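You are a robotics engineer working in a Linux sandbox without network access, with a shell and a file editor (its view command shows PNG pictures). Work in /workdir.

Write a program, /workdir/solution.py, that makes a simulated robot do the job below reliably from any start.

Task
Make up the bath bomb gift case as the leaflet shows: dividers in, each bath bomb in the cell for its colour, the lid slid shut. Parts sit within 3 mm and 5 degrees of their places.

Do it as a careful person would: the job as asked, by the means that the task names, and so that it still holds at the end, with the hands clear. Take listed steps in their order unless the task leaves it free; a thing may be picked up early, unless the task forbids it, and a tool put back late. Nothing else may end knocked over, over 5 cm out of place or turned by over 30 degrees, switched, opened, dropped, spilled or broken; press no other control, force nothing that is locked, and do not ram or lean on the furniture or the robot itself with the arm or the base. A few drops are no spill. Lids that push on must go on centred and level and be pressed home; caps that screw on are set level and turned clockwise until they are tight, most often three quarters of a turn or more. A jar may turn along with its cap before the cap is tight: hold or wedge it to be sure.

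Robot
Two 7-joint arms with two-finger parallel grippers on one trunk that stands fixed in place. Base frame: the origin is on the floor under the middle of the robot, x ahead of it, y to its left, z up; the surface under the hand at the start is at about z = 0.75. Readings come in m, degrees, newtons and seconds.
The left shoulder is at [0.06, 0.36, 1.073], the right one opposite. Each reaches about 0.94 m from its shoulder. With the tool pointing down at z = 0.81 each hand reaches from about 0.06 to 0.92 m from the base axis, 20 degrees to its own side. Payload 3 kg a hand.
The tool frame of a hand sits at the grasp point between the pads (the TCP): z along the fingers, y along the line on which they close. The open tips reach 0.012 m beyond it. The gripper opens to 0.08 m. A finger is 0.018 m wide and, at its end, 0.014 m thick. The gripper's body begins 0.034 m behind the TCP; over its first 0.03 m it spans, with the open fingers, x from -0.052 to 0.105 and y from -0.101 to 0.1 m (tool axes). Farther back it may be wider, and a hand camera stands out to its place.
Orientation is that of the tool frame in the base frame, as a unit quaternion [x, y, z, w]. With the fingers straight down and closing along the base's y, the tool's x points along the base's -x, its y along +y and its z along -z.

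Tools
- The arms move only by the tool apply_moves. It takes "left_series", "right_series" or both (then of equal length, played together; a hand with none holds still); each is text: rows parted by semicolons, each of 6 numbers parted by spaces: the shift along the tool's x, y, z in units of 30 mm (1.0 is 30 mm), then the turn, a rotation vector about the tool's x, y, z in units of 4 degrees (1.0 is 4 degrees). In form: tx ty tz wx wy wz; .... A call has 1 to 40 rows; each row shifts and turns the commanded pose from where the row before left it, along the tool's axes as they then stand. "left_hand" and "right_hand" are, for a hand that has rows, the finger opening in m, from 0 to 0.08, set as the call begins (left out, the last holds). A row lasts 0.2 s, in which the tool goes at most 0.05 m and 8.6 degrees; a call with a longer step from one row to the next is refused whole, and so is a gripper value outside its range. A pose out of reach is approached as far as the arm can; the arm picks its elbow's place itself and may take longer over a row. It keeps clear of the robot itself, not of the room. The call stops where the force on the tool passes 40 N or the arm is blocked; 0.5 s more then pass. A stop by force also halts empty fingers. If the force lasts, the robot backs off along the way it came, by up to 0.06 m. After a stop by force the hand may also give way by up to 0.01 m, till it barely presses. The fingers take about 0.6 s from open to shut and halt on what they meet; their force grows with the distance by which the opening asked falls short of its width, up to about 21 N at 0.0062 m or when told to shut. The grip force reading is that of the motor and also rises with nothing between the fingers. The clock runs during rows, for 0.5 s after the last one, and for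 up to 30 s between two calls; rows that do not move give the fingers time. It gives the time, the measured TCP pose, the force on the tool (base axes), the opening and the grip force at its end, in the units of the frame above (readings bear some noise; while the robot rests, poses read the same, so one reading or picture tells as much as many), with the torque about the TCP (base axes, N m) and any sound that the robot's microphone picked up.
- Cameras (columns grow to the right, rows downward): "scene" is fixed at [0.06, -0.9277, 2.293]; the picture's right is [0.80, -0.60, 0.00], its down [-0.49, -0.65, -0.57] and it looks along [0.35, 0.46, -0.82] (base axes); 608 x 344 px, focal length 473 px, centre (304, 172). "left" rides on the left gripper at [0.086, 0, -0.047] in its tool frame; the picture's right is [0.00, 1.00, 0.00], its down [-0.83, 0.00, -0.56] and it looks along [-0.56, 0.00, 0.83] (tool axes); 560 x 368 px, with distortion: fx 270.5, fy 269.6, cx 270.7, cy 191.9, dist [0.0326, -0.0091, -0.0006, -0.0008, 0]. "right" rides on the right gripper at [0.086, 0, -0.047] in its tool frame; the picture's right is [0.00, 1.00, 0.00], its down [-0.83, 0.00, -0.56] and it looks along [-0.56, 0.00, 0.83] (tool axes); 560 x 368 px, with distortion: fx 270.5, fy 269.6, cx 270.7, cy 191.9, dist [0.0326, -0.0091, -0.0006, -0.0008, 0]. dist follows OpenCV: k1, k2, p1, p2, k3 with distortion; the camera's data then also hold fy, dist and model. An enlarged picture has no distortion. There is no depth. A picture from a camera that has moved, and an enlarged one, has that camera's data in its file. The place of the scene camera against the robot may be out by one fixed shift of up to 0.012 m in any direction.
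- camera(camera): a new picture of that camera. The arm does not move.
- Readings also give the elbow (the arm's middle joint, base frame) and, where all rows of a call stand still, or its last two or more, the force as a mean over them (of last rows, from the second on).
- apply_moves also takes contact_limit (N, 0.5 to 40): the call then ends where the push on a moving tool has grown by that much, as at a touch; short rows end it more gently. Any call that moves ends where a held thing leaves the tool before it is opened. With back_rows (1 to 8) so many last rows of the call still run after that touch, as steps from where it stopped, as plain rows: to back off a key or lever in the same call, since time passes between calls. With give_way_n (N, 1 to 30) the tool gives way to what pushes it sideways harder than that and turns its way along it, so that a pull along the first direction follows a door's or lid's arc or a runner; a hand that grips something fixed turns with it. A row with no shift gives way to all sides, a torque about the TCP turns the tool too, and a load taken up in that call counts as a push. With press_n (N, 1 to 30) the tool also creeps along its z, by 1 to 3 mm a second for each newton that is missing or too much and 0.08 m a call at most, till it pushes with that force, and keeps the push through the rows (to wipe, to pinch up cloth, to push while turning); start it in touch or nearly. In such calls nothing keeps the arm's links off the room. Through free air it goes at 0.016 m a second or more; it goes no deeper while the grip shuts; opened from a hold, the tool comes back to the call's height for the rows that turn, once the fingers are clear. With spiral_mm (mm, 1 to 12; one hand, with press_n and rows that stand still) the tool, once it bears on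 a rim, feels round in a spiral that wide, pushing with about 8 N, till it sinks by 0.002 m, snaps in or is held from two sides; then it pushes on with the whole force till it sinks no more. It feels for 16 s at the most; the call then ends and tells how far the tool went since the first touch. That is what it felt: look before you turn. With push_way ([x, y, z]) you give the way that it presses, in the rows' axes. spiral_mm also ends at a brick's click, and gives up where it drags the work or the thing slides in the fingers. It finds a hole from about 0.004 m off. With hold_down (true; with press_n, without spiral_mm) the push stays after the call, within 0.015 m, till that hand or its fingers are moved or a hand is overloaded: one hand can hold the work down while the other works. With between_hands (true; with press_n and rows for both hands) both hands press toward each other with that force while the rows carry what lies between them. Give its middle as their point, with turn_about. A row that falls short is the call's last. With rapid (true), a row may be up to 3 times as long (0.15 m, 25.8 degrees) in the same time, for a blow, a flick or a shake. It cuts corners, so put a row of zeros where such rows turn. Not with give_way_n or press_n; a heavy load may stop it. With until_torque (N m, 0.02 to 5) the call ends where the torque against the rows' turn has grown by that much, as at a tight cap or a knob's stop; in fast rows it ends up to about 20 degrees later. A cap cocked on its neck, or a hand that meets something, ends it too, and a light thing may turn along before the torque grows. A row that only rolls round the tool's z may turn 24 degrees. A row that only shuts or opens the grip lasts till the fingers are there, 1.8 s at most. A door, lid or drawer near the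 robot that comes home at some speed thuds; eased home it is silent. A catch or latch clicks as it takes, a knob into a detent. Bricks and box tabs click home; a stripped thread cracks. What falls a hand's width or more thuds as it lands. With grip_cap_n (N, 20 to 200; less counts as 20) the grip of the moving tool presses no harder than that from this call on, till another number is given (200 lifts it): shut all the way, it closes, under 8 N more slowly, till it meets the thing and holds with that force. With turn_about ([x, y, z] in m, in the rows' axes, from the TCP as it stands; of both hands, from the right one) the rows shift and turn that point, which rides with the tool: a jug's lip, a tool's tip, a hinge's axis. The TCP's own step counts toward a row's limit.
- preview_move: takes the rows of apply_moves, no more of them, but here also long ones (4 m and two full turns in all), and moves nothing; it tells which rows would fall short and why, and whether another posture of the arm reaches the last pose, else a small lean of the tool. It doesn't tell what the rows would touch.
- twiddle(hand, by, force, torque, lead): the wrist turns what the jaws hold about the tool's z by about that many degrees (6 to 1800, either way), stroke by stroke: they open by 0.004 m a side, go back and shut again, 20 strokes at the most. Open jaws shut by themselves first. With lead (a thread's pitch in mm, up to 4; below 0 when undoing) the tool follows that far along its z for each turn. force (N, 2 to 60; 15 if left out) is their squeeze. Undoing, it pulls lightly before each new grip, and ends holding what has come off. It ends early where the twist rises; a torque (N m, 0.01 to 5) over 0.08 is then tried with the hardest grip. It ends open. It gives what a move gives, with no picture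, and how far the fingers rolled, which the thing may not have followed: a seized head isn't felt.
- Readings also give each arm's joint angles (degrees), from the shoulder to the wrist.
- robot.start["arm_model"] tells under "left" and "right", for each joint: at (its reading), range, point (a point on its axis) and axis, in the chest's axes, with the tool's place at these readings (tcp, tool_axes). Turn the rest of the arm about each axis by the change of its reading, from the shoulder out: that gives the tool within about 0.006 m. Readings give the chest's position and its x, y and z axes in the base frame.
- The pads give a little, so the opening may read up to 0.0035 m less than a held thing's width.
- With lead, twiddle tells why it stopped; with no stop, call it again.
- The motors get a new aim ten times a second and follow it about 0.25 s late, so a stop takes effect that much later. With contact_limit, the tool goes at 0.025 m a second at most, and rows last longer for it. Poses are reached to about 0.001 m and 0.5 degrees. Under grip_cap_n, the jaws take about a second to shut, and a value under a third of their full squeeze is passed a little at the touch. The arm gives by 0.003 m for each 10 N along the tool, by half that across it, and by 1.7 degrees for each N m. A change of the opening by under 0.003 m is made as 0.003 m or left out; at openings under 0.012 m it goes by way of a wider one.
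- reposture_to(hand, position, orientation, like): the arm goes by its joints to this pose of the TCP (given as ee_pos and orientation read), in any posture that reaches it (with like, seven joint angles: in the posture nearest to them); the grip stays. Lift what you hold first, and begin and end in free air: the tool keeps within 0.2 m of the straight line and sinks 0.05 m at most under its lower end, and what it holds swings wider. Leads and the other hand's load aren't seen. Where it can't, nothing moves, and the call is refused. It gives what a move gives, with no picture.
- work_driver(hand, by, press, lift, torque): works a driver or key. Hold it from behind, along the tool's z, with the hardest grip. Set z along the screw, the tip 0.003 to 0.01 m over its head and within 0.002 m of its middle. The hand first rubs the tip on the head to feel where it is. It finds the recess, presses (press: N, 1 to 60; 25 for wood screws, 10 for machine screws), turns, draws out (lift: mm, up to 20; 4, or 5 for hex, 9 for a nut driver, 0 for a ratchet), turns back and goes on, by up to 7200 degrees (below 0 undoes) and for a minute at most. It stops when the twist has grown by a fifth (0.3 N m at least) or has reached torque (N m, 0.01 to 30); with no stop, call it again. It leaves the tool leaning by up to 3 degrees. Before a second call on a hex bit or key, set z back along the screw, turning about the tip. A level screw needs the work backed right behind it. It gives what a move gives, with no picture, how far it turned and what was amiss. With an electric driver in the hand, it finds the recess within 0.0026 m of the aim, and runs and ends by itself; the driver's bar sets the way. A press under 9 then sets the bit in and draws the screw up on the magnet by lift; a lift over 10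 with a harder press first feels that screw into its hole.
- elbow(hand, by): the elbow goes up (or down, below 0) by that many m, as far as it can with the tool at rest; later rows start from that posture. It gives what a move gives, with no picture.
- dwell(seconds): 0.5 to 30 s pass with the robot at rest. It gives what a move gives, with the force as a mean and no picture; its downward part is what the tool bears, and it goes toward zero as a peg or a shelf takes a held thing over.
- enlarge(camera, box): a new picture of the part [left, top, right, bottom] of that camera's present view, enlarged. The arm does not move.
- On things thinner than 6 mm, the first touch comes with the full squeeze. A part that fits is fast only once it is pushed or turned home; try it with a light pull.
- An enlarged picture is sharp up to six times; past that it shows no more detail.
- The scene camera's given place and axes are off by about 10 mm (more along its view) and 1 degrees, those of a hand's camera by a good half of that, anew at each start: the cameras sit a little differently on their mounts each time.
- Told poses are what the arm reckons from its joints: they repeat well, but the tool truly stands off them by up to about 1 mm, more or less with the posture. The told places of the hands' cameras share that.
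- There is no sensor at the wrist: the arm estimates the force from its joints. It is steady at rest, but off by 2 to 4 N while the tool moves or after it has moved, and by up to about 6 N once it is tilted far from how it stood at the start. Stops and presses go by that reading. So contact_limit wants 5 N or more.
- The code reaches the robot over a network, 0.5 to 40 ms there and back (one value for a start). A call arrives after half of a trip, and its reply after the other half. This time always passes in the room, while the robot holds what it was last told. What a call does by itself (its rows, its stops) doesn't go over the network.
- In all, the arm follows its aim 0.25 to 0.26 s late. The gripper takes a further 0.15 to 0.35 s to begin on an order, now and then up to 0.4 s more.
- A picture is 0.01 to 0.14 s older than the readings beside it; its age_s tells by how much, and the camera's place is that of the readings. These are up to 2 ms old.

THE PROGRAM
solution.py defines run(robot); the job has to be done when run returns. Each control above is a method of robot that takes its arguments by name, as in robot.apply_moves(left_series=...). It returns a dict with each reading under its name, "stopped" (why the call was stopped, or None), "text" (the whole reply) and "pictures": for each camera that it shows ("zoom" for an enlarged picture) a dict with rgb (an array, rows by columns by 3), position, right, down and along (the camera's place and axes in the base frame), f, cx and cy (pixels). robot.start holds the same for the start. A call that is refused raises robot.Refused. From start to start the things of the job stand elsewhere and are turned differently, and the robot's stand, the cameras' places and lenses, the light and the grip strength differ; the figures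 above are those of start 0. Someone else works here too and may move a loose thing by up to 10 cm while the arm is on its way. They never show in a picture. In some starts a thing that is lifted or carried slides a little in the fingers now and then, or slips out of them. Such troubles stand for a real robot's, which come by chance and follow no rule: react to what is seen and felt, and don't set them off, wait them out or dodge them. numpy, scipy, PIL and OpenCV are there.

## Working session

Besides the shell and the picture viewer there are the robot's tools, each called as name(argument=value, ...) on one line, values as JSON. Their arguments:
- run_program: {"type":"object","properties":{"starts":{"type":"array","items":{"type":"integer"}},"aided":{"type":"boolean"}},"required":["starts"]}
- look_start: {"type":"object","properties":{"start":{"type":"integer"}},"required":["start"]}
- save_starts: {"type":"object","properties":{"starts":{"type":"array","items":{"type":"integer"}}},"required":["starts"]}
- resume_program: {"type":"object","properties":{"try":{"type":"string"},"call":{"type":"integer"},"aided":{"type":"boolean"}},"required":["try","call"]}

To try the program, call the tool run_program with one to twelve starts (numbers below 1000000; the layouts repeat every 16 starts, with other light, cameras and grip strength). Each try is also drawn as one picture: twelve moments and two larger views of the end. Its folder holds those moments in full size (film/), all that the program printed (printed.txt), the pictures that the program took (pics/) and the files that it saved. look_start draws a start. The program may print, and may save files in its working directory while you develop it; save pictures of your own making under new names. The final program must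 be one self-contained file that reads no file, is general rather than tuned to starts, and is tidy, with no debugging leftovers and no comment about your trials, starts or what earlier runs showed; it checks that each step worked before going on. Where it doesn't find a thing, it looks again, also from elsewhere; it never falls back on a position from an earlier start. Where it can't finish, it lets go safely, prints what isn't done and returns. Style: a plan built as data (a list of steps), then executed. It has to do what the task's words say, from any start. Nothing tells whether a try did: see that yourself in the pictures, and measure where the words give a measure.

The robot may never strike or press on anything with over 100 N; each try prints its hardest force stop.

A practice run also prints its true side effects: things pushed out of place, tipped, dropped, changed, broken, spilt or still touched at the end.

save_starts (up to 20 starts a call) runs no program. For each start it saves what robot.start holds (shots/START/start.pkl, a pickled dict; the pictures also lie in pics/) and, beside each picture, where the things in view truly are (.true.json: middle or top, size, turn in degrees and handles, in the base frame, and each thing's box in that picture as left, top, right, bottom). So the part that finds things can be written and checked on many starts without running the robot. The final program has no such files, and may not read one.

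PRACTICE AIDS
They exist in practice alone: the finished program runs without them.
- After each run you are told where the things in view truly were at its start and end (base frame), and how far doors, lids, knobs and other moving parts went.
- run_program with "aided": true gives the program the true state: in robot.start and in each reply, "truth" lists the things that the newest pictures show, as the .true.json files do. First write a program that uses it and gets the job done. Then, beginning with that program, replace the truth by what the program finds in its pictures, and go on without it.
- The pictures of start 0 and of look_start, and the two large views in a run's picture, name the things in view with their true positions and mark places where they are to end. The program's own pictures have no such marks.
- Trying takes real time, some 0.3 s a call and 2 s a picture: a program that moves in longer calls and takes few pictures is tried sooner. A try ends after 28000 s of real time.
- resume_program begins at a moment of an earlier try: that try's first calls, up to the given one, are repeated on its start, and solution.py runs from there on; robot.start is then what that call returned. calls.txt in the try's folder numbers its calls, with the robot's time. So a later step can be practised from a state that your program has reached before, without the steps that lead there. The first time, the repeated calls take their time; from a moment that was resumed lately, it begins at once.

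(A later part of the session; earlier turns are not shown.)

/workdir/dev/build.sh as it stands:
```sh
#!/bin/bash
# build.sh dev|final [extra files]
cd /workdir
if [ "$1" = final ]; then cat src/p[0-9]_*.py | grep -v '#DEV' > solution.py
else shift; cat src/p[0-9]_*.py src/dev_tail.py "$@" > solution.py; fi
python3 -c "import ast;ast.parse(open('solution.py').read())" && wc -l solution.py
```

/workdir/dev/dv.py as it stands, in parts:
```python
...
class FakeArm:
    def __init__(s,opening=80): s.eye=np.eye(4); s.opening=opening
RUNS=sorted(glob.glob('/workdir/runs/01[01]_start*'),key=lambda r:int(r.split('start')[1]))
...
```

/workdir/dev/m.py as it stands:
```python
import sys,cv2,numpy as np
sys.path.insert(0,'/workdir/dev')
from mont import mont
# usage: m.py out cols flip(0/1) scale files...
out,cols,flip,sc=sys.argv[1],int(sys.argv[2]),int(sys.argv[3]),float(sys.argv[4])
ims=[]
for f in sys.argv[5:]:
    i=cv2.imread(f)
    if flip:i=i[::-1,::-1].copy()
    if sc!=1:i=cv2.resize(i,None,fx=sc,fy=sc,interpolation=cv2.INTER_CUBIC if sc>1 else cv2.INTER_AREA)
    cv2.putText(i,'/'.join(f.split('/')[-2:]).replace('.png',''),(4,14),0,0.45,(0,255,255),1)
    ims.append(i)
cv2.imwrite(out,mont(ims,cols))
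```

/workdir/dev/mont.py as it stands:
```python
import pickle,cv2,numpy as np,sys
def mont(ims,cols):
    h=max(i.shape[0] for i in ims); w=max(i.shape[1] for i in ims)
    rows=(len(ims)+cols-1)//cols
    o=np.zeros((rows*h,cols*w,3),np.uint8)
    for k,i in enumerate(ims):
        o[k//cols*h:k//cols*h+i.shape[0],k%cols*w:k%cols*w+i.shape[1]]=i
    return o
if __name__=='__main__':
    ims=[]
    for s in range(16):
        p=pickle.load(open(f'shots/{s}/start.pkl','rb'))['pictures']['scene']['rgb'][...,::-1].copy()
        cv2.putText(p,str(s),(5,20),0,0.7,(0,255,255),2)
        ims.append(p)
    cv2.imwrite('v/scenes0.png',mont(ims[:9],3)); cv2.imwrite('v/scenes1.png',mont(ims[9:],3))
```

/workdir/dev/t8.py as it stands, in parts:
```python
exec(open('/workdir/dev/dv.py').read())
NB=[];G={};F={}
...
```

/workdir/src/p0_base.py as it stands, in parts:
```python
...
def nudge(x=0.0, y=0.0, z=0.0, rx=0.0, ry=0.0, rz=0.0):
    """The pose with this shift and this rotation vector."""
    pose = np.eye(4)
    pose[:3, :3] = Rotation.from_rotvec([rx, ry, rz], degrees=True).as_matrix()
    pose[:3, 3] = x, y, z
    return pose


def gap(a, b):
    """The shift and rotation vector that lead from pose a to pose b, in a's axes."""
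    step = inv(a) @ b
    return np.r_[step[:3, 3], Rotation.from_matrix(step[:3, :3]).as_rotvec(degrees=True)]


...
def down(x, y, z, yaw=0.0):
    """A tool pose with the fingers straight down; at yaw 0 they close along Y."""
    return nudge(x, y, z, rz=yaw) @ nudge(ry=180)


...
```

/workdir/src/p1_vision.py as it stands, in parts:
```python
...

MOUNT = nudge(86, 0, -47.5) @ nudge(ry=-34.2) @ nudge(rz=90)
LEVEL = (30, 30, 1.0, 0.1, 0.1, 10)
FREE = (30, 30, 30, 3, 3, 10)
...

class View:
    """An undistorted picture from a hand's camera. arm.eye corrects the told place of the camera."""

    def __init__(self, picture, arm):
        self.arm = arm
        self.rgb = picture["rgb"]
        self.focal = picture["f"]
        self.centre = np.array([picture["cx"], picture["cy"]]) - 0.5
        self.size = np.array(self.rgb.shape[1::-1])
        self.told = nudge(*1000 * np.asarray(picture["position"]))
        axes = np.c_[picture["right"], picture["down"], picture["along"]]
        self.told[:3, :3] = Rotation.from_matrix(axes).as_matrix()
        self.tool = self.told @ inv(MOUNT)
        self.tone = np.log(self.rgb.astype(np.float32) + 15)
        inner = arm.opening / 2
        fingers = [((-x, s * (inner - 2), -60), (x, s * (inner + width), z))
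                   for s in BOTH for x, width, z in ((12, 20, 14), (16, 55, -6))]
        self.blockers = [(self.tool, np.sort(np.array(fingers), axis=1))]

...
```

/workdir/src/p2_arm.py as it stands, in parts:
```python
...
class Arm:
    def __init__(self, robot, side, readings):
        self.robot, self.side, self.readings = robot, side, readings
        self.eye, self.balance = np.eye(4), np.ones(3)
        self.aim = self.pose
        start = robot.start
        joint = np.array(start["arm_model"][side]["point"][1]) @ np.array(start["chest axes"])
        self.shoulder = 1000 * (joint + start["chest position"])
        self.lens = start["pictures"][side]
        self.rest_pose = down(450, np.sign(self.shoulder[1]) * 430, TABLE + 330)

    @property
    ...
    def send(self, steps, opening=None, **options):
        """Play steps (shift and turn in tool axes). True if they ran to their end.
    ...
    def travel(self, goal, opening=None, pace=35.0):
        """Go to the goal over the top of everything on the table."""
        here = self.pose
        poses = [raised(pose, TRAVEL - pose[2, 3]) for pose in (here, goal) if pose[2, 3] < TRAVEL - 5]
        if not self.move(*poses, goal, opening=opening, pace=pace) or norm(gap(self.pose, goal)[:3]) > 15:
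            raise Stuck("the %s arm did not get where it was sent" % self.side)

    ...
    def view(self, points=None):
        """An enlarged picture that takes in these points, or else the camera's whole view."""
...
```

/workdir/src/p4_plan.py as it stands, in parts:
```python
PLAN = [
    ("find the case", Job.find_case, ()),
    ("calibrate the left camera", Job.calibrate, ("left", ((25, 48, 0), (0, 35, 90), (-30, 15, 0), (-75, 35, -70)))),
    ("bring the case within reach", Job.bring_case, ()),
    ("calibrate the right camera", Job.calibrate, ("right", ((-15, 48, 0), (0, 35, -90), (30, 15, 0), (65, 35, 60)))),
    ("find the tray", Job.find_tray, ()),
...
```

```bash
cd /workdir; sed -n '/calibrate the right/,$p' runs/014_start20/log.txt | cut -c1-170 | grep -v ^END
```

```text
===== calibrate the right camera
   mv l t=34.5 n=10 [ 450.1  430.  1080.4] yaw 0.1 F [-0.4, -0.3, -1.4] open 23.8 0.1 miss 0.4 0.3  
   mv r t=38.8 n=18 [519.3 140.  950.6] yaw -15.1 F [-0.8, 0.0, -0.4] open 80.0 0.1 miss 0.5 0.1  
cal [629.74 112.87 752.16] yaw 0.26 sup 0.85  #008
   mv r t=40.7 n=5 [553.1  22.  969.8] yaw -0.1 F [0.7, 0.4, -0.9] open 80.0 0.1 miss 0.5 0.2  
cal [629.14 114.64 750.39] yaw 0.18 sup 0.90  #009
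   mv r t=42.7 n=6 [609.9 103.4 982.3] yaw 30.0 F [-0.2, -1.9, -0.3] open 80.0 0.1 miss 0.5 0.3  
cal [627.59 117.1  748.72] yaw 0.15 sup 0.83  #010
   mv r t=45.0 n=7 [537.7  75.9 970.6] yaw 64.9 F [2.2, -0.7, -0.7] open 80.0 0.1 miss 0.5 0.1  
cal [624.31 120.48 750.45] yaw 0.21 sup 0.88  #011
calibrated right eye [-0.36 -5.48 -4.32 -0.01 -0.26  0.34] miss 0.6 [622.84 112.92 750.91] yaw -0.22 sup 0.82 
===== find the tray
   mv r t=49.4 n=17 [ 450.3 -430.3 1080.6] yaw 0.3 F [0.8, 0.1, -0.8] open 80.0 0.0 miss 0.7 0.4  
   mv l t=51.2 n=4 [ 532.4  383.1 1052.2] yaw -0.2 F [0.7, -0.6, 0.0] open 79.5 0.1 miss 0.5 0.3  
tray [691.61 399.02 750.  ] yaw -1.85 sup 0.60  #012
===== pull the tray
   mv l t=55.2 n=15 [699.  435.4 861.7] yaw -91.9 F [-0.8, 0.2, 1.1] open 13.9 0.1 miss 0.5 0.1  
divider [-0.2  0.4 -0.  -0.   0.   0.4] [747.37 397.61 785.95] yaw -1.41 sup 0.88  #013
   mv l t=57.0 n=5 [747.9 419.1 805.8] yaw -91.3 F [-0.4, -0.6, -0.2] open 13.9 0.1 miss 0.2 0.1  
      align [ 0.14 -0.15  0.16 -0.02  0.06  0.14]
   mv l t=58.7 n=6 [748.7 419.  782. ] yaw -91.3 F [-0.5, 1.0, 0.2] open 13.9 0.0 miss 0.8 0.1  
   mv l t=60.6 n=5 [748.7 419.1 782.1] yaw -91.3 F [-0.4, 1.4, 0.9] open 3.5 20.6 miss 0.7 0.1  
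      TRUTH in hand long divider [-21.0, 28.0, 12.0] 0
      TRUTH in hand long divider [-21.0, -0.0, 12.0] 0
   mv l t=62.4 n=6 [713.3 418.7 782.2] yaw -91.3 F [0.7, -0.1, -1.3] open 3.5 19.9 miss 0.3 0.1  
   mv l t=64.3 n=5 [713.3 418.7 782.2] yaw -91.3 F [-0.8, 0.1, -1.3] open 13.6 0.0 miss 0.3 0.0  
===== far long divider
   mv l t=66.1 n=6 [663.4 434.7 862.3] yaw -91.8 F [-0.4, -0.7, -0.6] open 13.6 0.0 miss 0.6 0.1  
divider [ 0.7 -0.  -0.1 -0.  -0.   0.6] [713.29 397.16 785.86] yaw -1.23 sup 0.88  #014
   mv l t=67.8 n=5 [713.4 418.1 806. ] yaw -91.3 F [-0.6, 0.2, 0.0] open 13.6 0.0 miss 0.5 0.1  
      align [ 1.13  0.43  0.61 -0.03  0.1   0.  ]
   mv l t=69.5 n=6 [713.7 418.4 806.3] yaw -91.3 F [-0.4, -0.4, 1.4] open 13.6 0.0 miss 0.4 0.1  
      align [ 0.83  0.14  0.81 -0.04  0.11  0.01]
   mv l t=71.3 n=6 [713.5 418.2 781.2] yaw -91.3 F [0.4, -0.5, 0.5] open 13.6 0.1 miss 0.4 0.1  
   mv l t=73.0 n=5 [713.5 418.2 781.3] yaw -91.3 F [0.4, -0.5, 0.7] open 3.5 19.5 miss 0.3 0.1  
      TRUTH in hand long divider [-21.0, 29.0, 11.0] 0
      TRUTH in hand long divider [-21.0, -0.0, 11.0] 0
   mv l t=74.8 n=6 [713.6 418.1 826.6] yaw -91.3 F [-0.9, 0.2, -1.2] open 3.5 20.2 miss 0.3 0.1  
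      TRUTH in hand long divider [-21.0, -0.0, 12.0] 0
held [-0.18  0.92  0.24  0.11 -0.05  0.04] [712.98 397.15 831.3 ] yaw -1.19 sup 0.94  #015
   mv l t=78.3 n=15 [651.7 133.7 904.4] yaw -90.2 F [-1.1, -1.2, -1.2] open 3.5 19.9 miss 1.0 0.2  
      TRUTH in hand long divider [-21.0, 0.0, 11.0] 0
see_case [622.17 113.08 749.92] yaw -0.34 sup 0.92  #016
   mv l t=79.8 n=4 [650.8 134.  847.3] yaw -90.3 F [0.2, 1.4, 0.4] open 3.5 19.8 miss 1.0 0.1  
see_case [621.99 113.45 750.16] yaw -0.35 sup 0.93  #017
      align [ 0.5  -0.34  0.56  0.17  0.26  0.2 ]
   mv l t=81.8 n=6 [650.8 133.8 847.1] yaw -90.2 F [0.1, -2.0, 0.7] open 3.5 19.7 miss 0.4 0.2  
      align [ 0.58 -0.27  0.42  0.16  0.23  0.29]
   mv l t=83.5 n=6 [650.7 133.6 846.9] yaw -90.2 F [0.2, -0.8, -0.5] open 3.5 19.5 miss 0.1 0.2  
      align [ 0.78 -0.26  0.21  0.16  0.23  0.29]
   mv l t=85.3 n=6 [651.  132.9 846.8] yaw -90.2 F [0.5, -0.9, 0.4] open 3.5 20.4 miss 0.8 0.2  
      align [ 1.09 -0.51  0.14  0.17  0.25  0.31]
   mv l t=87.0 n=6 [650.8 133.3 846.6] yaw -90.3 F [-0.7, 0.4, -0.8] open 3.5 20.1 miss 0.4 0.2  
      TRUTH in hand long divider [-20.0, 0.0, 11.0] 0
      align [ 0.7  -0.23 -0.05  0.16  0.25  0.2 ]
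   mv l t=88.8 n=6 [651.  133.9 846.9] yaw -90.6 F [-0.5, -0.9, -0.5] open 3.5 20.4 miss 0.3 0.3  
      TRUTH in hand long divider [-21.0, 0.0, 11.0] 0
      align [ 0.55 -0.76  0.17  0.17  0.2  -0.25]
   mv l t=90.5 n=6 [650.6 133.5 847.1] yaw -90.6 F [-0.4, 0.7, -1.1] open 3.5 20.9 miss 0.3 0.3  
      TRUTH in hand long divider [-20.0, 1.0, 11.0] 0
      align [ 0.95 -0.26  0.28  0.17  0.2  -0.26]
   mv l t=92.3 n=6 [650.8 133.9 847.1] yaw -90.6 F [-0.9, -1.4, -1.2] open 3.5 20.1 miss 0.4 0.2  
      TRUTH in hand long divider [-21.0, 0.0, 11.0] 0
      align [ 0.55 -0.55  0.27  0.17  0.2  -0.26]
   mv l t=94.1 n=6 [650.8 133.8 847. ] yaw -90.6 F [0.7, -0.7, -0.4] open 3.5 20.3 miss 0.2 0.2  
   mv l t=96.0 n=7 [650.4 133.7 817.4] yaw -90.6 F [0.2, 0.5, -0.3] open 3.5 20.2 miss 0.5 0.1  
      TRUTH in hand long divider [-21.0, -0.0, 12.0] 0
      align [ 0.55  0.16 -0.32  0.17  0.2  -0.27]
   mv l t=97.8 n=6 [650.5 133.7 817.3] yaw -90.2 F [-0.3, 0.7, 0.1] open 3.5 20.1 miss 0.4 0.2  
      TRUTH in hand long divider [-21.0, -0.0, 11.0] 0
      align [ 0.46  0.3  -0.61  0.16  0.21  0.31]
   mv l t=99.5 n=6 [650.7 133.8 817.4] yaw -90.2 F [-2.0, -0.9, 0.0] open 3.5 19.4 miss 0.3 0.2  
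      TRUTH in hand long divider [-21.0, 0.0, 12.0] 0
      align [ 0.46  0.13 -0.41  0.13  0.21  0.31]
   mv l t=101.3 n=6 [650.7 133.9 817.3] yaw -90.2 F [-1.7, -0.3, 0.4] open 3.5 20.0 miss 0.4 0.2  
      TRUTH in hand long divider [-21.0, 0.0, 11.0] 0
      align [ 0.36  0.06 -0.51  0.12  0.21  0.23]
   mv l t=103.0 n=6 [650.6 133.9 817.5] yaw -90.2 F [-0.6, -0.5, 1.1] open 3.5 20.1 miss 0.2 0.2  
      TRUTH in hand long divider [-21.0, 0.0, 12.0] 0
      align [ 0.36  0.13 -0.31  0.09  0.21  0.26]
   mv l t=104.8 n=6 [650.6 133.8 817.6] yaw -90.2 F [-1.0, -0.2, 0.1] open 3.5 20.1 miss 0.1 0.2  
      TRUTH in hand long divider [-21.0, -1.0, 12.0] 0
      align [ 0.5   0.16 -0.32  0.1   0.14  0.24]
   mv l t=106.5 n=6 [650.6 133.9 817.4] yaw -90.4 F [-1.1, 1.0, 0.4] open 3.5 20.0 miss 0.2 0.1  
      TRUTH in hand long divider [-21.0, -0.0, 11.0] 0
      align [ 0.29  0.08 -0.44  0.1   0.13  0.09]
   mv l t=108.3 n=6 [650.5 133.8 817.7] yaw -90.5 F [-0.5, 0.1, -0.9] open 3.5 20.0 miss 0.2 0.1  
      TRUTH in hand long divider [-21.0, -0.0, 12.0] 0
      align [ 0.38  0.2  -0.16  0.09  0.11 -0.05]
   mv l t=110.1 n=6 [650.5 134.  817.7] yaw -90.5 F [-1.0, 0.8, -1.9] open 3.5 20.0 miss 0.3 0.1  
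   mv l t=113.2 n=13 [650.2 133.4 783.1] yaw -90.5 F [0.8, 0.3, 0.7] open 3.5 20.0 miss 0.6 0.1  
inserted [ 0.27  0.36  0.24  0.14  0.09 -0.1 ]
   mv l t=115.1 n=5 [650.2 133.5 783.1] yaw -90.5 F [0.7, 0.4, 0.8] open 11.6 0.1 miss 0.5 0.1  
   mv l t=116.7 n=5 [650.1 134.  822.5] yaw -90.5 F [-0.1, 0.4, -0.6] open 11.6 0.1 miss 0.5 0.1  
   mv l t=119.2 n=10 [631.1 132.7 924.2] yaw -45.1 F [-0.4, -0.4, -1.3] open 11.6 0.2 miss 0.5 0.3  
see_case [621.46 112.49 750.24] yaw -0.39 sup 0.86  #018
in case [-0.6 -0.6] [649.58 112.15 786.61] yaw -0.42 sup 0.75  #019
===== near long divider
   mv l t=122.6 n=10 [691.5 434.2 861.5] yaw -91.7 F [-0.8, 0.1, 0.2] open 14.5 0.1 miss 0.6 0.2  
divider [ 1.   0.9 -0.  -0.   0.   0.7] [741.61 397.15 785.92] yaw -1.20 sup 0.89  #020
   mv l t=124.3 n=5 [741.9 418.1 806.3] yaw -91.1 F [0.3, -0.5, -0.8] open 14.5 0.0 miss 0.5 0.2  
      align [0.54 0.3  0.95 0.01 0.24 0.05]
   mv l t=126.1 n=6 [742.4 418.3 781.5] yaw -91.1 F [1.0, 0.6, 2.1] open 14.5 0.0 miss 0.4 0.1  
   mv l t=128.0 n=5 [742.4 418.2 781.6] yaw -91.1 F [1.3, 0.4, 1.6] open 3.5 19.9 miss 0.3 0.1  
      TRUTH in hand long divider [-21.0, 0.0, 12.0] 1
      TRUTH in hand short divider [-21.0, 28.0, 12.0] 0
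   mv l t=129.8 n=6 [742.2 418.1 827.1] yaw -91.1 F [0.2, -0.8, -1.7] open 2.9 19.9 miss 0.6 0.1  
      TRUTH in hand long divider [-16.0, 0.0, 30.0] 17
held [-0.4   0.77 -0.33  0.18  0.05 -0.03] [741.43 397.23 831.18] yaw -1.19 sup 0.68  #021
   mv l t=133.5 n=16 [593.1 133.6 903.2] yaw -90.3 F [0.7, 0.9, 0.1] open 2.9 20.4 miss 0.8 0.1  
      TRUTH in hand long divider [-17.0, 1.0, 30.0] 17
see_case [619.99 105.77 750.46] yaw -1.33 sup 0.98  #022
   mv l t=135.0 n=4 [592.8 127.1 847.8] yaw -91.1 F [0.6, 0.8, 0.7] open 2.9 19.7 miss 0.2 0.4  
      TRUTH in hand long divider [-16.0, 1.0, 31.0] 17
see_case [619.88 106.19 750.24] yaw -1.35 sup 0.99  #023
      align [ 0.76 -0.21  0.48 -0.14 -0.12  0.18]
   mv l t=136.9 n=6 [592.9 126.9 847.8] yaw -91.1 F [-0.4, 0.1, 0.4] open 2.9 19.7 miss 0.6 0.3  
      align [ 0.96 -0.31  0.48 -0.15 -0.12  0.18]
   mv l t=138.7 n=6 [592.3 127.3 847.8] yaw -91.1 F [-1.6, -2.0, 0.8] open 2.9 19.8 miss 0.4 0.3  
      TRUTH in hand long divider [-16.0, 0.0, 31.0] 17
      align [ 0.57  0.3   0.47 -0.15 -0.12  0.18]
   mv l t=140.4 n=6 [592.6 127.4 847.8] yaw -91.1 F [-0.5, -0.3, -0.5] open 2.9 20.4 miss 0.1 0.2  
      TRUTH in hand long divider [-16.0, 1.0, 31.0] 17
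      align [ 0.47 -0.    0.48 -0.16 -0.12  0.19]
   mv l t=142.2 n=6 [592.7 127.4 847.8] yaw -91.1 F [-0.2, 2.1, 0.2] open 2.9 19.8 miss 0.1 0.2  
      align [ 0.46 -0.1   0.48 -0.15 -0.12  0.18]
   mv l t=143.9 n=6 [592.8 127.6 847.7] yaw -91.1 F [-0.3, -0.4, -1.1] open 2.9 20.2 miss 0.3 0.1  
      TRUTH in hand long divider [-17.0, 1.0, 31.0] 17
      align [ 0.37 -0.29  0.29 -0.18 -0.11  0.19]
   mv l t=145.7 n=6 [592.9 127.4 847.7] yaw -91.1 F [-0.8, -0.3, -0.9] open 2.9 19.5 miss 0.2 0.1  
      TRUTH in hand long divider [-16.0, 1.0, 31.0] 17
      align [ 0.56 -0.38  0.29 -0.18 -0.11  0.18]
   mv l t=147.4 n=6 [592.8 126.8 847.7] yaw -91.1 F [-0.4, -0.9, -1.3] open 2.9 20.1 miss 0.6 0.1  
      align [ 1.27 -0.22  0.19 -0.16 -0.11  0.19]
   mv l t=149.2 n=6 [592.6 127.2 847.6] yaw -91.1 F [-1.7, -0.5, 0.6] open 2.9 19.8 miss 0.3 0.1  
   mv l t=151.1 n=7 [593.5 127.5 824.5] yaw -91.1 F [-0.4, 0.9, 0.9] open 2.9 20.4 miss 6.0 0.1 STOP stopped in row 7 (left hand): the force on the tool changed by as muc
      TRUTH in hand long divider [-17.0, -0.0, 30.0] 15
      align [ 0.36 -0.88  6.18 -0.19 -0.12  0.2 ]
   mv l t=152.9 n=6 [592.7 127.7 824.2] yaw -91.1 F [-0.8, -1.6, 0.0] open 2.9 20.1 miss 0.4 0.2  
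      TRUTH in hand long divider [-17.0, -0.0, 29.0] 15
      align [ 0.1  -0.03  6.01 -0.16 -0.1   0.28]
   mv l t=154.6 n=6 [592.8 127.9 824.2] yaw -91.1 F [-0.1, -0.3, -0.9] open 2.9 20.2 miss 0.5 0.2  
      align [-0.01 -0.13  6.1  -0.17 -0.11  0.16]
   mv l t=156.4 n=6 [592.9 127.9 824.2] yaw -91.1 F [-1.5, 0.2, -0.7] open 2.9 20.7 miss 0.4 0.2  
      align [-0.12 -0.21  6.09 -0.18 -0.11  0.22]
   mv l t=158.2 n=6 [592.7 127.4 824.3] yaw -91.3 F [-0.3, -0.4, -0.2] open 2.9 20.2 miss 0.3 0.0  
      TRUTH in hand long divider [-16.0, -0.0, 29.0] 15
      align [ 0.46 -0.01  6.26 -0.18 -0.13  0.08]
   mv l t=159.4 n=15 [593.3 127.5 824.2] yaw -91.3 F [-1.3, 1.4, 1.5] open 2.9 20.1 miss 40.7 0.0 STOP stopped in row 3 (left hand): the force on the tool changed by as m
inserted [-0.12 -0.67 40.72 -0.22 -0.23  0.03]
   mv l t=161.3 n=5 [592.9 127.4 824.2] yaw -91.3 F [-0.4, 0.3, -0.2] open 11.9 0.1 miss 0.4 0.0  
   mv l t=162.9 n=5 [592.8 127.3 863.9] yaw -91.3 F [-0.4, -0.7, -0.9] open 11.9 0.0 miss 0.6 0.0  
   mv l t=165.0 n=8 [571.7 126.8 923.4] yaw -45.0 F [0.3, -0.5, -1.0] open 11.9 0.1 miss 0.8 0.4  
see_case [619.46 105.65 750.26] yaw -1.41 sup 0.96  #024
in case [45.8 -1.7] [591.26 106.03 809.29] yaw -1.60 sup 0.72  #025
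   mv l t=168.2 n=9 [590.8 121.5 834.3] yaw -91.8 F [-0.5, -0.3, 0.1] open 11.9 0.1 miss 0.9 0.3  
      align [ 0.6   1.03  0.87  0.18 -0.1  -0.16]
   mv l t=169.9 n=6 [591.4 121.5 834.3] yaw -91.8 F [-0.8, 0.0, -0.5] open 11.9 0.0 miss 0.4 0.3  
      align [ 0.5   0.28  0.58  0.17 -0.07 -0.11]
   mv l t=171.7 n=6 [592.  127.8 810.3] yaw -91.8 F [0.9, 0.2, 0.6] open 11.9 0.1 miss 0.3 0.2  
   mv l t=173.6 n=5 [592.  127.9 810.3] yaw -91.8 F [1.0, 0.2, 0.6] open 3.5 19.7 miss 0.3 0.2  
      TRUTH in hand long divider [-21.0, -0.0, 10.0] 15
   mv l t=175.8 n=8 [590.8 112.2 873.2] yaw -91.8 F [-1.2, -0.8, -1.1] open 3.5 19.4 miss 1.0 0.1  
held [-0.13  0.29  0.22 -0.08  0.16  0.17] [589.88  90.05 872.27] yaw -1.56 sup 0.79  #026
   mv l t=177.2 n=4 [592.  127.7 903.2] yaw -91.5 F [0.4, -0.5, -1.2] open 3.5 19.7 miss 0.4 0.2  
      TRUTH in hand long divider [-21.0, -1.0, 10.0] 1
see_case [619.62 104.3  750.14] yaw -1.18 sup 0.99  #027
   mv l t=178.6 n=4 [591.7 125.6 847. ] yaw -91.5 F [-0.6, -1.1, -1.7] open 3.5 20.1 miss 0.5 0.2  
      TRUTH in hand long divider [-21.0, -0.0, 10.0] 0
see_case [619.99 105.11 750.07] yaw -1.16 sup 0.99  #028
      align [ 1.56  0.51  0.19  0.03  0.33 -0.02]
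   mv l t=180.5 n=6 [592.1 126.8 847. ] yaw -91.5 F [0.5, -0.8, -1.7] open 3.5 19.7 miss 0.2 0.1  
      TRUTH in hand long divider [-21.0, 0.0, 11.0] 1
      align [ 0.59  0.41  0.1   0.13  0.01 -0.06]
   mv l t=182.3 n=6 [592.2 126.8 846.8] yaw -91.5 F [-0.3, -0.4, 0.7] open 3.5 19.8 miss 0.3 0.1  
      align [ 0.6   0.41 -0.09  0.12  0.01 -0.06]
   mv l t=184.0 n=6 [592.3 126.6 846.7] yaw -91.5 F [-0.9, -0.2, -0.9] open 3.5 20.6 miss 0.4 0.1  
      align [ 0.79  0.3  -0.19  0.13  0.01 -0.06]
   mv l t=185.8 n=6 [592.  126.5 846.8] yaw -91.5 F [-1.0, -0.4, -0.3] open 3.5 20.0 miss 0.3 0.1  
      TRUTH in hand long divider [-21.0, -1.0, 11.0] 1
      align [ 0.9   0.6   0.01  0.12  0.01 -0.05]
   mv l t=187.6 n=6 [592.  126.5 846.7] yaw -91.5 F [-0.3, 1.0, 0.6] open 3.5 19.9 miss 0.3 0.0  
      TRUTH in hand long divider [-21.0, 0.0, 11.0] 1
      align [ 0.9   0.5  -0.09  0.12  0.01 -0.05]
   mv l t=189.3 n=6 [592.1 126.4 846.8] yaw -91.5 F [-0.5, -2.1, -0.4] open 3.5 19.7 miss 0.3 0.0  
      align [ 1.    0.49 -0.09  0.12  0.01 -0.05]
   mv l t=191.1 n=6 [591.6 126.7 846.7] yaw -91.5 F [-0.8, -0.5, -0.8] open 3.5 20.0 miss 0.5 0.0  
      align [ 0.63  0.92 -0.15  0.11  0.03 -0.05]
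   mv l t=192.8 n=6 [592.4 127.  846.6] yaw -91.5 F [-1.6, 0.1, -0.8] open 3.5 20.5 miss 0.3 0.0  
   mv l t=194.8 n=7 [592.5 127.  817.9] yaw -91.5 F [-0.3, 0.2, -0.1] open 3.5 20.2 miss 0.2 0.0  
      align [ 0.5   0.    0.04  0.11  0.03 -0.05]
   mv l t=197.9 n=13 [592.6 126.8 783.1] yaw -91.5 F [0.0, -0.6, 1.4] open 3.5 20.4 miss 0.2 0.1  
inserted [-0.08 -0.23  0.24  0.15  0.03 -0.12]
   mv l t=199.7 n=5 [592.6 126.8 783.2] yaw -91.5 F [0.0, -0.6, 1.4] open 11.6 0.0 miss 0.2 0.0  
   mv l t=201.2 n=5 [592.4 126.6 823.4] yaw -91.5 F [-0.7, 0.5, -0.1] open 11.6 0.0 miss 0.4 0.1  
   mv l t=203.7 n=10 [572.1 125.7 924.1] yaw -44.8 F [-0.3, 1.0, 1.0] open 11.6 0.0 miss 0.4 0.3  
see_case [619.25 104.8  750.29] yaw -1.28 sup 0.96  #029
in case [0.5 1. ] [591.02 106.24 788.05] yaw -1.43 sup 0.76  #030
===== right short divider
   mv l t=207.5 n=11 [719.6 424.7 860.9] yaw -91.8 F [-1.0, -0.5, -0.2] open 14.5 0.1 miss 1.1 0.2  
divider [ 1.1  1.3 -0.1 -0.  -0.   0.6] [769.67 396.62 785.8 ] yaw -1.22 sup 0.87  #031
   mv l t=209.2 n=5 [770.3 409.  805.1] yaw -91.2 F [0.4, 0.3, 0.0] open 14.5 0.0 miss 0.8 0.2  
      align [ 0.55 -0.23 -0.41  0.06  0.19  0.05]
   mv l t=210.9 n=6 [770.4 408.8 781.6] yaw -91.3 F [0.3, 0.2, -0.5] open 14.5 0.1 miss 0.9 0.1  
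   mv l t=212.9 n=5 [770.4 408.8 781.5] yaw -91.3 F [0.3, 0.2, -0.5] open 3.5 19.8 miss 0.8 0.1  
      TRUTH in hand short divider [-12.0, 28.0, 12.0] 0
      TRUTH in hand short divider [-12.0, -0.0, 12.0] 0
   mv l t=214.6 n=6 [769.6 409.1 826.3] yaw -91.2 F [0.5, 0.6, -1.9] open 3.2 20.3 miss 1.0 0.1  
      TRUTH in hand short divider [-11.0, -0.0, 23.0] 6
held [-0.09  0.75  0.06  0.19  0.03 -0.  ] [769.43 396.82 830.8 ] yaw -1.17 sup 0.74  #032
   mv l t=219.1 n=19 [607.4  73.5 903.3] yaw -1.1 F [0.3, 1.0, -0.8] open 3.2 20.1 miss 0.6 0.2  
      TRUTH in hand short divider [-12.0, -0.0, 23.0] 6
see_case [619.49 104.01 749.88] yaw -1.23 sup 0.98  #033
   mv l t=220.6 n=4 [607.3  73.7 846.5] yaw -1.1 F [-0.4, 0.9, 1.2] open 3.2 19.9 miss 0.7 0.2  
      TRUTH in hand short divider [-12.0, -0.0, 24.0] 6
see_case [619.27 104.52 749.98] yaw -1.27 sup 0.97  #034
      align [ 0.62  0.13 -0.2  -0.16 -0.06  0.13]
   mv l t=222.4 n=6 [607.1  73.  846.4] yaw -1.1 F [-0.5, -0.3, -0.6] open 3.2 20.3 miss 0.4 0.1  
      TRUTH in hand short divider [-12.0, 0.0, 23.0] 6
      align [ 0.2   0.72 -0.14 -0.17 -0.09  0.14]
   mv l t=224.2 n=6 [606.7  73.9 846.5] yaw -1.1 F [-1.4, -0.9, 0.8] open 3.2 20.1 miss 0.5 0.1  
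      TRUTH in hand short divider [-11.0, 0.0, 24.0] 6
      align [-0.08  0.13 -0.39 -0.16 -0.05  0.14]
   mv l t=226.2 n=7 [607.9  73.4 826.3] yaw -1.1 F [1.4, 0.8, 0.7] open 3.2 19.9 miss 8.3 0.1 STOP stopped in row 7 (left hand): the force on the tool changed by as much 
      TRUTH in hand short divider [-7.0, 1.0, 26.0] 20
      align [ 1.01  0.59  8.34 -0.15 -0.1   0.16]
   mv l t=228.0 n=6 [608.2  73.7 826.2] yaw -1.1 F [1.3, -1.0, 0.3] open 3.2 19.9 miss 0.3 0.2  
      TRUTH in hand short divider [-8.0, 0.0, 26.0] 20
      align [ 1.29  0.26  8.22 -0.06 -0.11  0.11]
   mv l t=229.7 n=6 [608.2  73.8 826.2] yaw -1.3 F [0.6, -0.7, 1.2] open 3.2 19.8 miss 0.3 0.2  
      align [ 1.55  0.09  8.56 -0.21  0.05  0.05]
   mv l t=231.1 n=16 [609.3  73.3 825.8] yaw -1.3 F [0.5, -0.9, 0.1] open 3.2 19.8 miss 42.9 0.2 STOP stopped in row 4 (left hand): the force on the tool changed by as mu
inserted [ 2.55  0.36 42.92 -0.15  0.11  0.01]
   mv l t=233.0 n=5 [608.1  74.  825.7] yaw -1.3 F [0.9, -0.2, -0.9] open 12.2 0.2 miss 1.4 0.0  
   mv l t=234.5 n=5 [608.   73.4 865.5] yaw -1.3 F [0.8, -0.4, -2.2] open 12.2 0.1 miss 0.9 0.0  
   mv l t=236.7 n=8 [598.5  93.4 923.9] yaw -45.0 F [-0.3, -0.3, -0.2] open 12.2 0.0 miss 0.7 0.1  
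see_case [619.13 104.28 750.15] yaw -1.24 sup 0.97  #035
in case [55.6 -1.3] [620.16  72.94 814.32] yaw 88.89 sup 0.78  #036
   mv l t=239.8 n=9 [614.8  72.9 836.6] yaw -1.3 F [-0.9, 0.2, 0.3] open 12.2 0.0 miss 0.8 0.3  
      align [-0.23  0.59 -0.82  0.04 -0.15 -0.06]
   mv l t=241.6 n=6 [607.   73.3 814.8] yaw -1.2 F [-1.0, 0.3, 2.0] open 12.2 0.1 miss 0.6 0.1  
   mv l t=243.5 n=5 [607.   73.3 814.8] yaw -1.3 F [-0.9, 0.4, 2.1] open 3.5 20.3 miss 0.5 0.2  
      TRUTH in hand short divider [-13.0, 1.0, 11.0] 20
   mv l t=245.7 n=8 [628.8  73.1 876.5] yaw -1.2 F [-0.1, -1.1, -1.3] open 3.5 20.3 miss 0.4 0.1  
      TRUTH in hand short divider [-12.0, 0.0, 14.0] 33
held [-0.11 -0.15 -0.51 -0.12  0.05  0.06] [641.76  72.37 875.92] yaw 88.88 sup 0.46  #037
   mv l t=247.3 n=5 [605.5  73.7 903.6] yaw -1.5 F [-0.5, 0.2, 0.1] open 3.5 20.0 miss 0.6 0.3  
      TRUTH in hand short divider [-12.0, -0.0, 15.0] 14
see_case [622.91 104.16 749.96] yaw -0.56 sup 0.98  #038
   mv l t=248.8 n=4 [609.8  73.1 848.2] yaw -0.8 F [0.3, -0.2, 0.0] open 3.5 20.1 miss 0.8 0.3  
      TRUTH in hand short divider [-12.0, 0.0, 14.0] 13
see_case [622.77 104.18 749.95] yaw -0.58 sup 0.97  #039
      TRUTH in hand short divider [-11.0, 0.0, 14.0] 13
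      align [-0.02  0.36  0.98  0.1  -0.08 -0.11]
   mv l t=250.9 n=7 [610.4  73.3 818.5] yaw -0.8 F [-0.6, 0.4, 3.2] open 3.5 20.3 miss 0.7 0.4  
      TRUTH in hand short divider [-11.0, -0.0, 15.0] 17
      align [ 0.45  0.01  0.27  0.1  -0.36 -0.08]
   mv l t=252.6 n=6 [609.8  72.4 818.1] yaw -0.5 F [0.1, -1.5, 1.7] open 3.5 20.0 miss 0.9 0.3  
      TRUTH in hand short divider [-11.0, 1.0, 15.0] 18
      align [ 0.07  0.79 -0.31 -0.17 -0.35  0.23]
   mv l t=254.4 n=6 [609.9  73.2 818.1] yaw -0.3 F [-0.8, -2.3, 0.1] open 3.5 19.9 miss 0.2 0.3  
      align [ 0.08  0.04 -0.13  0.12 -0.09  0.29]
   mv l t=256.1 n=6 [609.9  73.3 818. ] yaw -0.5 F [-0.5, -2.3, -0.4] open 3.5 20.2 miss 0.2 0.2  
      align [ 0.13 -0.07 -0.21  0.11 -0.15  0.17]
   mv l t=257.9 n=6 [609.8  73.5 817.9] yaw -0.6 F [0.0, -0.4, 1.5] open 3.5 20.3 miss 0.4 0.2  
      align [-0.04 -0.19 -0.55  0.09 -0.24  0.06]
   mv l t=259.7 n=6 [609.7  73.1 817.9] yaw -0.6 F [0.0, -0.7, 0.5] open 3.5 19.3 miss 0.3 0.1  
      TRUTH in hand short divider [-11.0, -0.0, 15.0] 18
      align [-0.22  0.22 -0.52  0.08 -0.22  0.07]
   mv l t=261.4 n=6 [610.   72.9 817.9] yaw -0.6 F [0.4, -1.0, -1.1] open 3.5 20.4 miss 0.3 0.1  
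      align [ 0.08  0.31 -0.32  0.1  -0.22  0.06]
   mv l t=263.2 n=6 [609.9  72.9 817.9] yaw -0.6 F [-0.8, 0.0, 0.7] open 3.5 20.0 miss 0.3 0.1  
      align [ 0.08  0.31 -0.32  0.1  -0.22  0.06]
   mv l t=264.9 n=6 [609.9  73.1 817.9] yaw -0.7 F [-0.8, -1.0, -0.1] open 3.5 19.8 miss 0.1 0.1  
   mv l t=266.3 n=13 [610.7  72.8 815. ] yaw -0.6 F [-1.3, 0.7, 0.9] open 3.8 19.4 miss 31.5 0.1 STOP stopped in row 4 (left hand): the force on the tool changed by as mu
inserted [ 0.6   0.24 31.53  0.17 -0.15  0.06]
   mv l t=268.3 n=5 [609.5  73.4 814.9] yaw -0.6 F [-0.5, -0.8, 0.3] open 11.6 0.0 miss 1.3 0.0  
   mv l t=269.8 n=5 [610.2  73.3 854.6] yaw -0.6 F [1.0, 1.2, -1.6] open 11.6 0.0 miss 0.8 0.0  
   mv l t=272.1 n=9 [602.5  93.6 923.5] yaw -45.1 F [0.5, -0.2, -0.3] open 11.6 0.0 miss 1.2 0.3  
see_case [622.73 103.06 750.33] yaw -0.84 sup 0.97  #040
in case [54.8 -1.8] [622.92  71.89 813.83] yaw 89.47 sup 0.69  #041
   mv l t=275.3 n=9 [617.2  72.4 836.8] yaw -0.8 F [-0.5, -0.9, 0.2] open 11.6 0.1 miss 0.9 0.3  
      align [-0.78 -0.34 -0.36 -0.12 -0.07 -0.24]
   mv l t=277.0 n=6 [609.7  72.2 813.9] yaw -0.9 F [-1.2, 0.7, 0.5] open 11.6 0.1 miss 0.5 0.4  
   mv l t=278.8 n=5 [609.7  72.  813.9] yaw -0.9 F [-1.1, 0.5, 0.5] open 3.5 20.5 miss 0.4 0.3  
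      TRUTH in hand short divider [-14.0, 0.0, 10.0] 20
   mv l t=280.9 n=8 [631.   71.9 875.9] yaw -0.9 F [-0.8, 0.3, -0.5] open 3.8 20.1 miss 0.6 0.2  
      TRUTH in hand short divider [-13.0, 0.0, 13.0] 33
held [ 0.29 -0.2   0.19 -0.04 -0.08  0.34] [644.4   72.01 875.61] yaw 89.50 sup 0.46  #042
   mv l t=282.5 n=5 [609.2  72.  903.1] yaw -1.3 F [0.0, -0.8, 0.6] open 3.8 20.0 miss 0.6 0.2  
      TRUTH in hand short divider [-13.0, 0.0, 13.0] 14
see_case [627.24 103.23 749.91] yaw 0.19 sup 0.98  #043
   mv l t=284.0 n=4 [614.3  72.2 846.8] yaw -0.3 F [-0.4, 1.3, 0.2] open 3.8 20.3 miss 0.7 0.3  
      TRUTH in hand short divider [-13.0, -0.0, 14.0] 13
see_case [627.04 103.41 749.75] yaw 0.19 sup 0.99  #044
      TRUTH in hand short divider [-13.0, -0.0, 13.0] 13
      align [-0.15  0.02  0.33 -0.01  0.2  -0.08]
   mv l t=286.1 n=7 [615.4  71.6 819.7] yaw -0.3 F [-0.7, 0.2, 4.7] open 3.8 20.4 miss 2.3 0.2  
      TRUTH in hand short divider [-13.0, 0.0, 14.0] 14
      align [ 0.74  0.52  2.54 -0.03  0.07 -0.07]
   mv l t=287.8 n=6 [615.5  71.5 819.5] yaw -0.3 F [-0.5, -1.2, 4.3] open 3.8 19.7 miss 0.5 0.1  
      TRUTH in hand short divider [-12.0, 1.0, 14.0] 14
      align [ 0.83  0.65  2.32 -0.07  0.06 -0.07]
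   mv l t=289.6 n=6 [615.4  71.5 819.3] yaw -0.3 F [1.7, -0.9, 3.9] open 3.8 20.7 miss 0.5 0.1  
      TRUTH in hand short divider [-13.0, 1.0, 13.0] 14
      align [ 0.84  0.72  2.23 -0.08  0.07 -0.04]
   mv l t=291.4 n=6 [615.4  71.5 819.3] yaw -0.3 F [-0.6, -1.2, 4.1] open 3.8 20.2 miss 0.5 0.1  
      align [ 0.93  0.72  2.01 -0.08  0.05 -0.05]
   mv l t=293.1 n=6 [615.4  71.5 819.1] yaw -0.3 F [-0.5, -1.3, 4.2] open 3.8 19.6 miss 0.6 0.1  
      TRUTH in hand short divider [-13.0, 1.0, 14.0] 15
      align [ 1.02  0.64  1.4  -0.09  0.04 -0.06]
   mv l t=294.9 n=6 [615.5  71.5 818.7] yaw -0.3 F [-0.8, -1.3, 3.7] open 3.8 20.5 miss 0.8 0.0  
      TRUTH in hand short divider [-12.0, 1.0, 14.0] 15
      align [ 1.01  0.71  1.06 -0.09  0.16 -0.04]
   mv l t=296.6 n=6 [615.   71.9 818.3] yaw -0.3 F [1.1, -2.3, 4.2] open 3.8 19.9 miss 1.1 0.1  
      TRUTH in hand short divider [-13.0, 0.0, 13.0] 15
      align [ 0.45  0.4   0.84 -0.09  0.2  -0.1 ]
   mv l t=298.4 n=6 [614.6  71.9 817.9] yaw 0.1 F [-1.3, -0.3, 3.1] open 3.8 19.9 miss 1.4 0.3  
      TRUTH in hand short divider [-12.0, 0.0, 14.0] 15
      align [ 0.08  0.28  0.52 -0.13  0.12  0.34]
   mv l t=300.1 n=6 [614.2  72.4 817.8] yaw 0.1 F [0.2, -0.2, 0.4] open 3.8 19.9 miss 1.5 0.3  
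   mv l t=301.3 n=13 [614.2  72.5 817. ] yaw -0.0 F [-1.4, 2.0, -0.6] open 3.8 20.2 miss 33.6 0.1 STOP stopped in row 3 (left hand): the force on the tool changed by as m
inserted [-0.28 -0.53 34.44 -0.04  0.23  0.15]
   mv l t=303.1 n=5 [614.2  72.5 817.1] yaw -0.0 F [-0.6, 1.6, -0.4] open 11.6 0.0 miss 0.1 0.1  
   mv l t=304.6 n=5 [614.5  72.8 857. ] yaw 0.1 F [0.4, 0.5, -1.0] open 11.6 0.0 miss 0.5 0.1  
   mv l t=306.7 n=8 [608.3  92.1 924.3] yaw -45.1 F [-0.4, 0.0, -1.5] open 11.6 0.1 miss 1.1 0.1  
see_case [625.8  104.27 750.28] yaw 0.46 sup 0.97  #045
in case [54.  14.8] [625.96  73.06 821.71] yaw 90.48 sup 0.72  #046
   mv l t=309.9 n=9 [619.   72.8 844.6] yaw 0.6 F [-0.1, 0.2, -0.6] open 11.6 0.1 miss 0.8 0.1  
      align [ 0.12  0.64  0.89 -0.07  0.02  0.14]
   mv l t=311.6 n=6 [619.   72.8 843.7] yaw 0.6 F [0.4, -0.5, 0.1] open 11.6 0.0 miss 0.6 0.1  
      align [ 0.68  0.45 -0.08 -0.09  0.05  0.15]
   mv l t=313.4 n=6 [613.3  72.4 820.8] yaw 0.6 F [-1.1, 1.8, 0.4] open 11.6 0.0 miss 0.5 0.1  
   mv l t=315.3 n=5 [613.4  72.5 821.1] yaw 0.5 F [-0.6, 1.7, 1.5] open 3.5 20.1 miss 0.4 0.1  
      TRUTH in hand short divider [-17.0, 0.0, 14.0] 14
   mv l t=317.4 n=8 [628.6  73.2 883.9] yaw 0.6 F [-2.3, 0.3, -6.0] open 3.5 20.2 miss 0.5 0.1  
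      TRUTH in hand short divider [-17.0, 1.0, 13.0] 14
held [ 0.06  0.38 -0.81 -0.04 -0.07  0.13] [640.84  73.26 884.37] yaw 90.74 sup 0.83  #047
   mv l t=318.8 n=4 [614.   72.8 903.7] yaw 0.1 F [-1.3, -0.7, -3.8] open 3.5 20.2 miss 0.5 0.5  
      TRUTH in hand short divider [-17.0, 0.0, 14.0] 2
see_case [636.7   94.54 750.21] yaw 2.28 sup 0.32  #048
STUCK the case is not where it was
   mv l t=322.3 n=14 [ 449.3  429.7 1081.3] yaw -0.0 F [0.4, -1.2, 0.0] open 3.5 20.0 miss 1.5 0.1  
end
```

```bash
cd /workdir; R=runs/014_start20; python3 dev/m.py v/a.png 3 0 1 $R/o015.jpg $R/o021.jpg $R/o032.jpg $R/o017.jpg $R/o023.jpg $R/o034.jpg $R/o019.jpg $R/o025.jpg $R/o036.jpg
```

```text
(no output)
```

View /workdir/v/a.png

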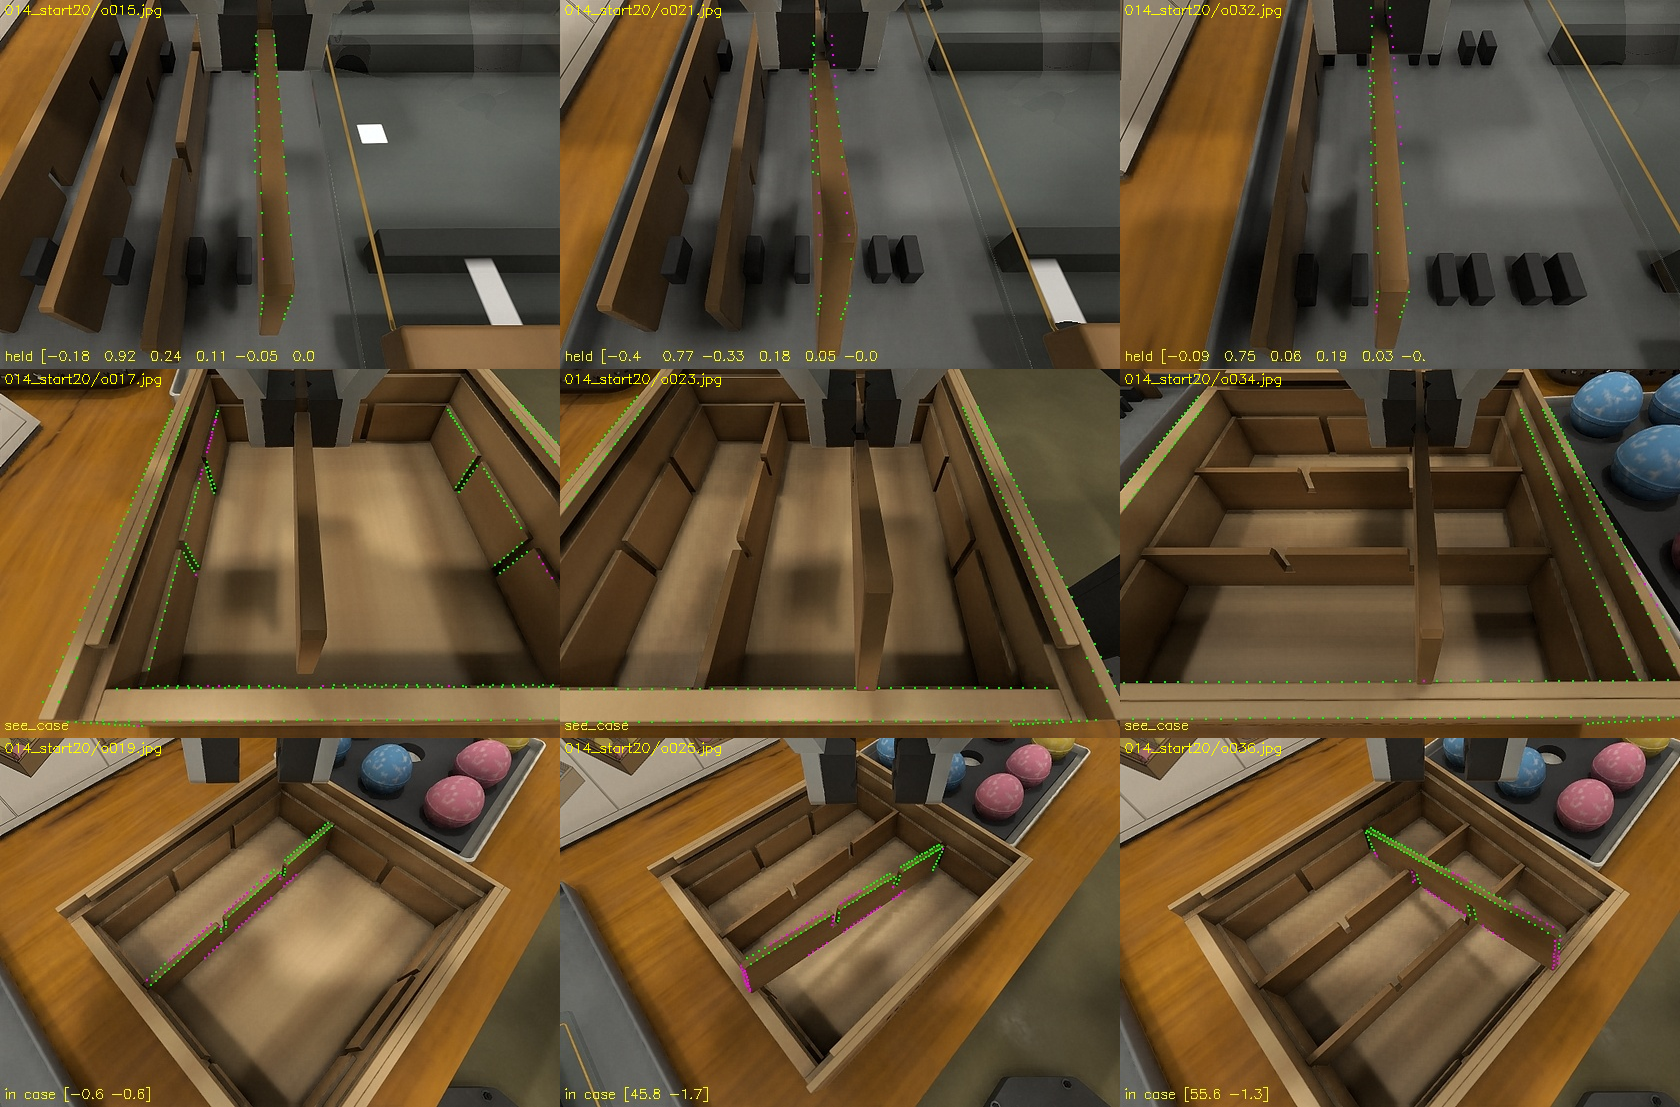

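```bash
cd /workdir; python3 - <<'E'
p='src/p1_vision.py'; s=open(p).read()
s=s.replace('''class View:
''','''def camera_pose(picture):
    pose = nudge(*1000 * np.asarray(picture["position"]))
    pose[:3, :3] = Rotation.from_matrix(np.c_[picture["right"], picture["down"], picture["along"]]).as_matrix()
    return pose


class View:
''')
a=s.index('        self.told = nudge('); b=s.index('        self.tone')
s=s[:a]+'''        self.told = camera_pose(picture)
        self.tool = self.told @ inv(arm.mount)
'''+s[b:]
s=s.replace("MOUNT = nudge(86, 0, -47.5) @ nudge(ry=-34.2) @ nudge(rz=90)\n","")
open(p,'w').write(s)
p='src/p2_arm.py'; s=open(p).read()
s=s.replace('''        self.lens = start["pictures"][side]
''','''        self.lens = start["pictures"][side]
        self.mount = inv(self.pose) @ camera_pose(self.lens)
''').replace("MOUNT","self.mount")
open(p,'w').write(s)
p='dev/dv.py'; s=open(p).read()
s=s.replace("s.opening=opening","s.opening=opening; s.mount=nudge(86, 0, -47.5) @ nudge(ry=-34.2) @ nudge(rz=90)")
open(p,'w').write(s)
E
cat > dev/x2.py <<'E'
def landing(job):
    arm = job.left
    print(gap(np.eye(4), arm.mount).round(2))
    arm.travel(down(640, 100, 900, -90))
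    r = arm.robot.apply_moves(left_series="0 0 0 0 0 0")
    print(list(r.get("pictures", {})))
    base = arm.view().tool
    for name, sw, nout, nz in (("small", (2.5, 1.2), 2, 1), ("small1", (2.5, 1.2), 1, 1), ("mid", (4, 2), 1, 1), ("mid_nz3", (4, 2), 1, 3), ("big", (7, 3.5), 1, 1)):
        for axes in ((0, 1, 0, 0, 0, 0), (0, 0, 0, 0, 0, 1), (0, 1, 0, 0, 0, 1)):
            R = []
            for k in range(10):
                swing = np.array(axes) * np.repeat(sw, 3)
                out = gap(np.eye(4), inv(nudge(*swing)))
                rows = [out] if nout == 1 else [out / 2, gap(nudge(*out / 2), nudge(*out))]
                arm.send(rows + [np.zeros(6)] * nz + [swing] + [np.zeros(6)] * 2)
                R.append(gap(base, arm.view().tool))
            R = np.array(R)
            print(name, axes[1], axes[5], "y", R[:, 1].round(1), "rz", R[:, 5].round(2), "sd x %.2f" % R[:, 0].std())
PLAN[:] = [("l", landing, ())]
E
dev/build.sh dev dev/x2.py
```

```text
1035 solution.py
```

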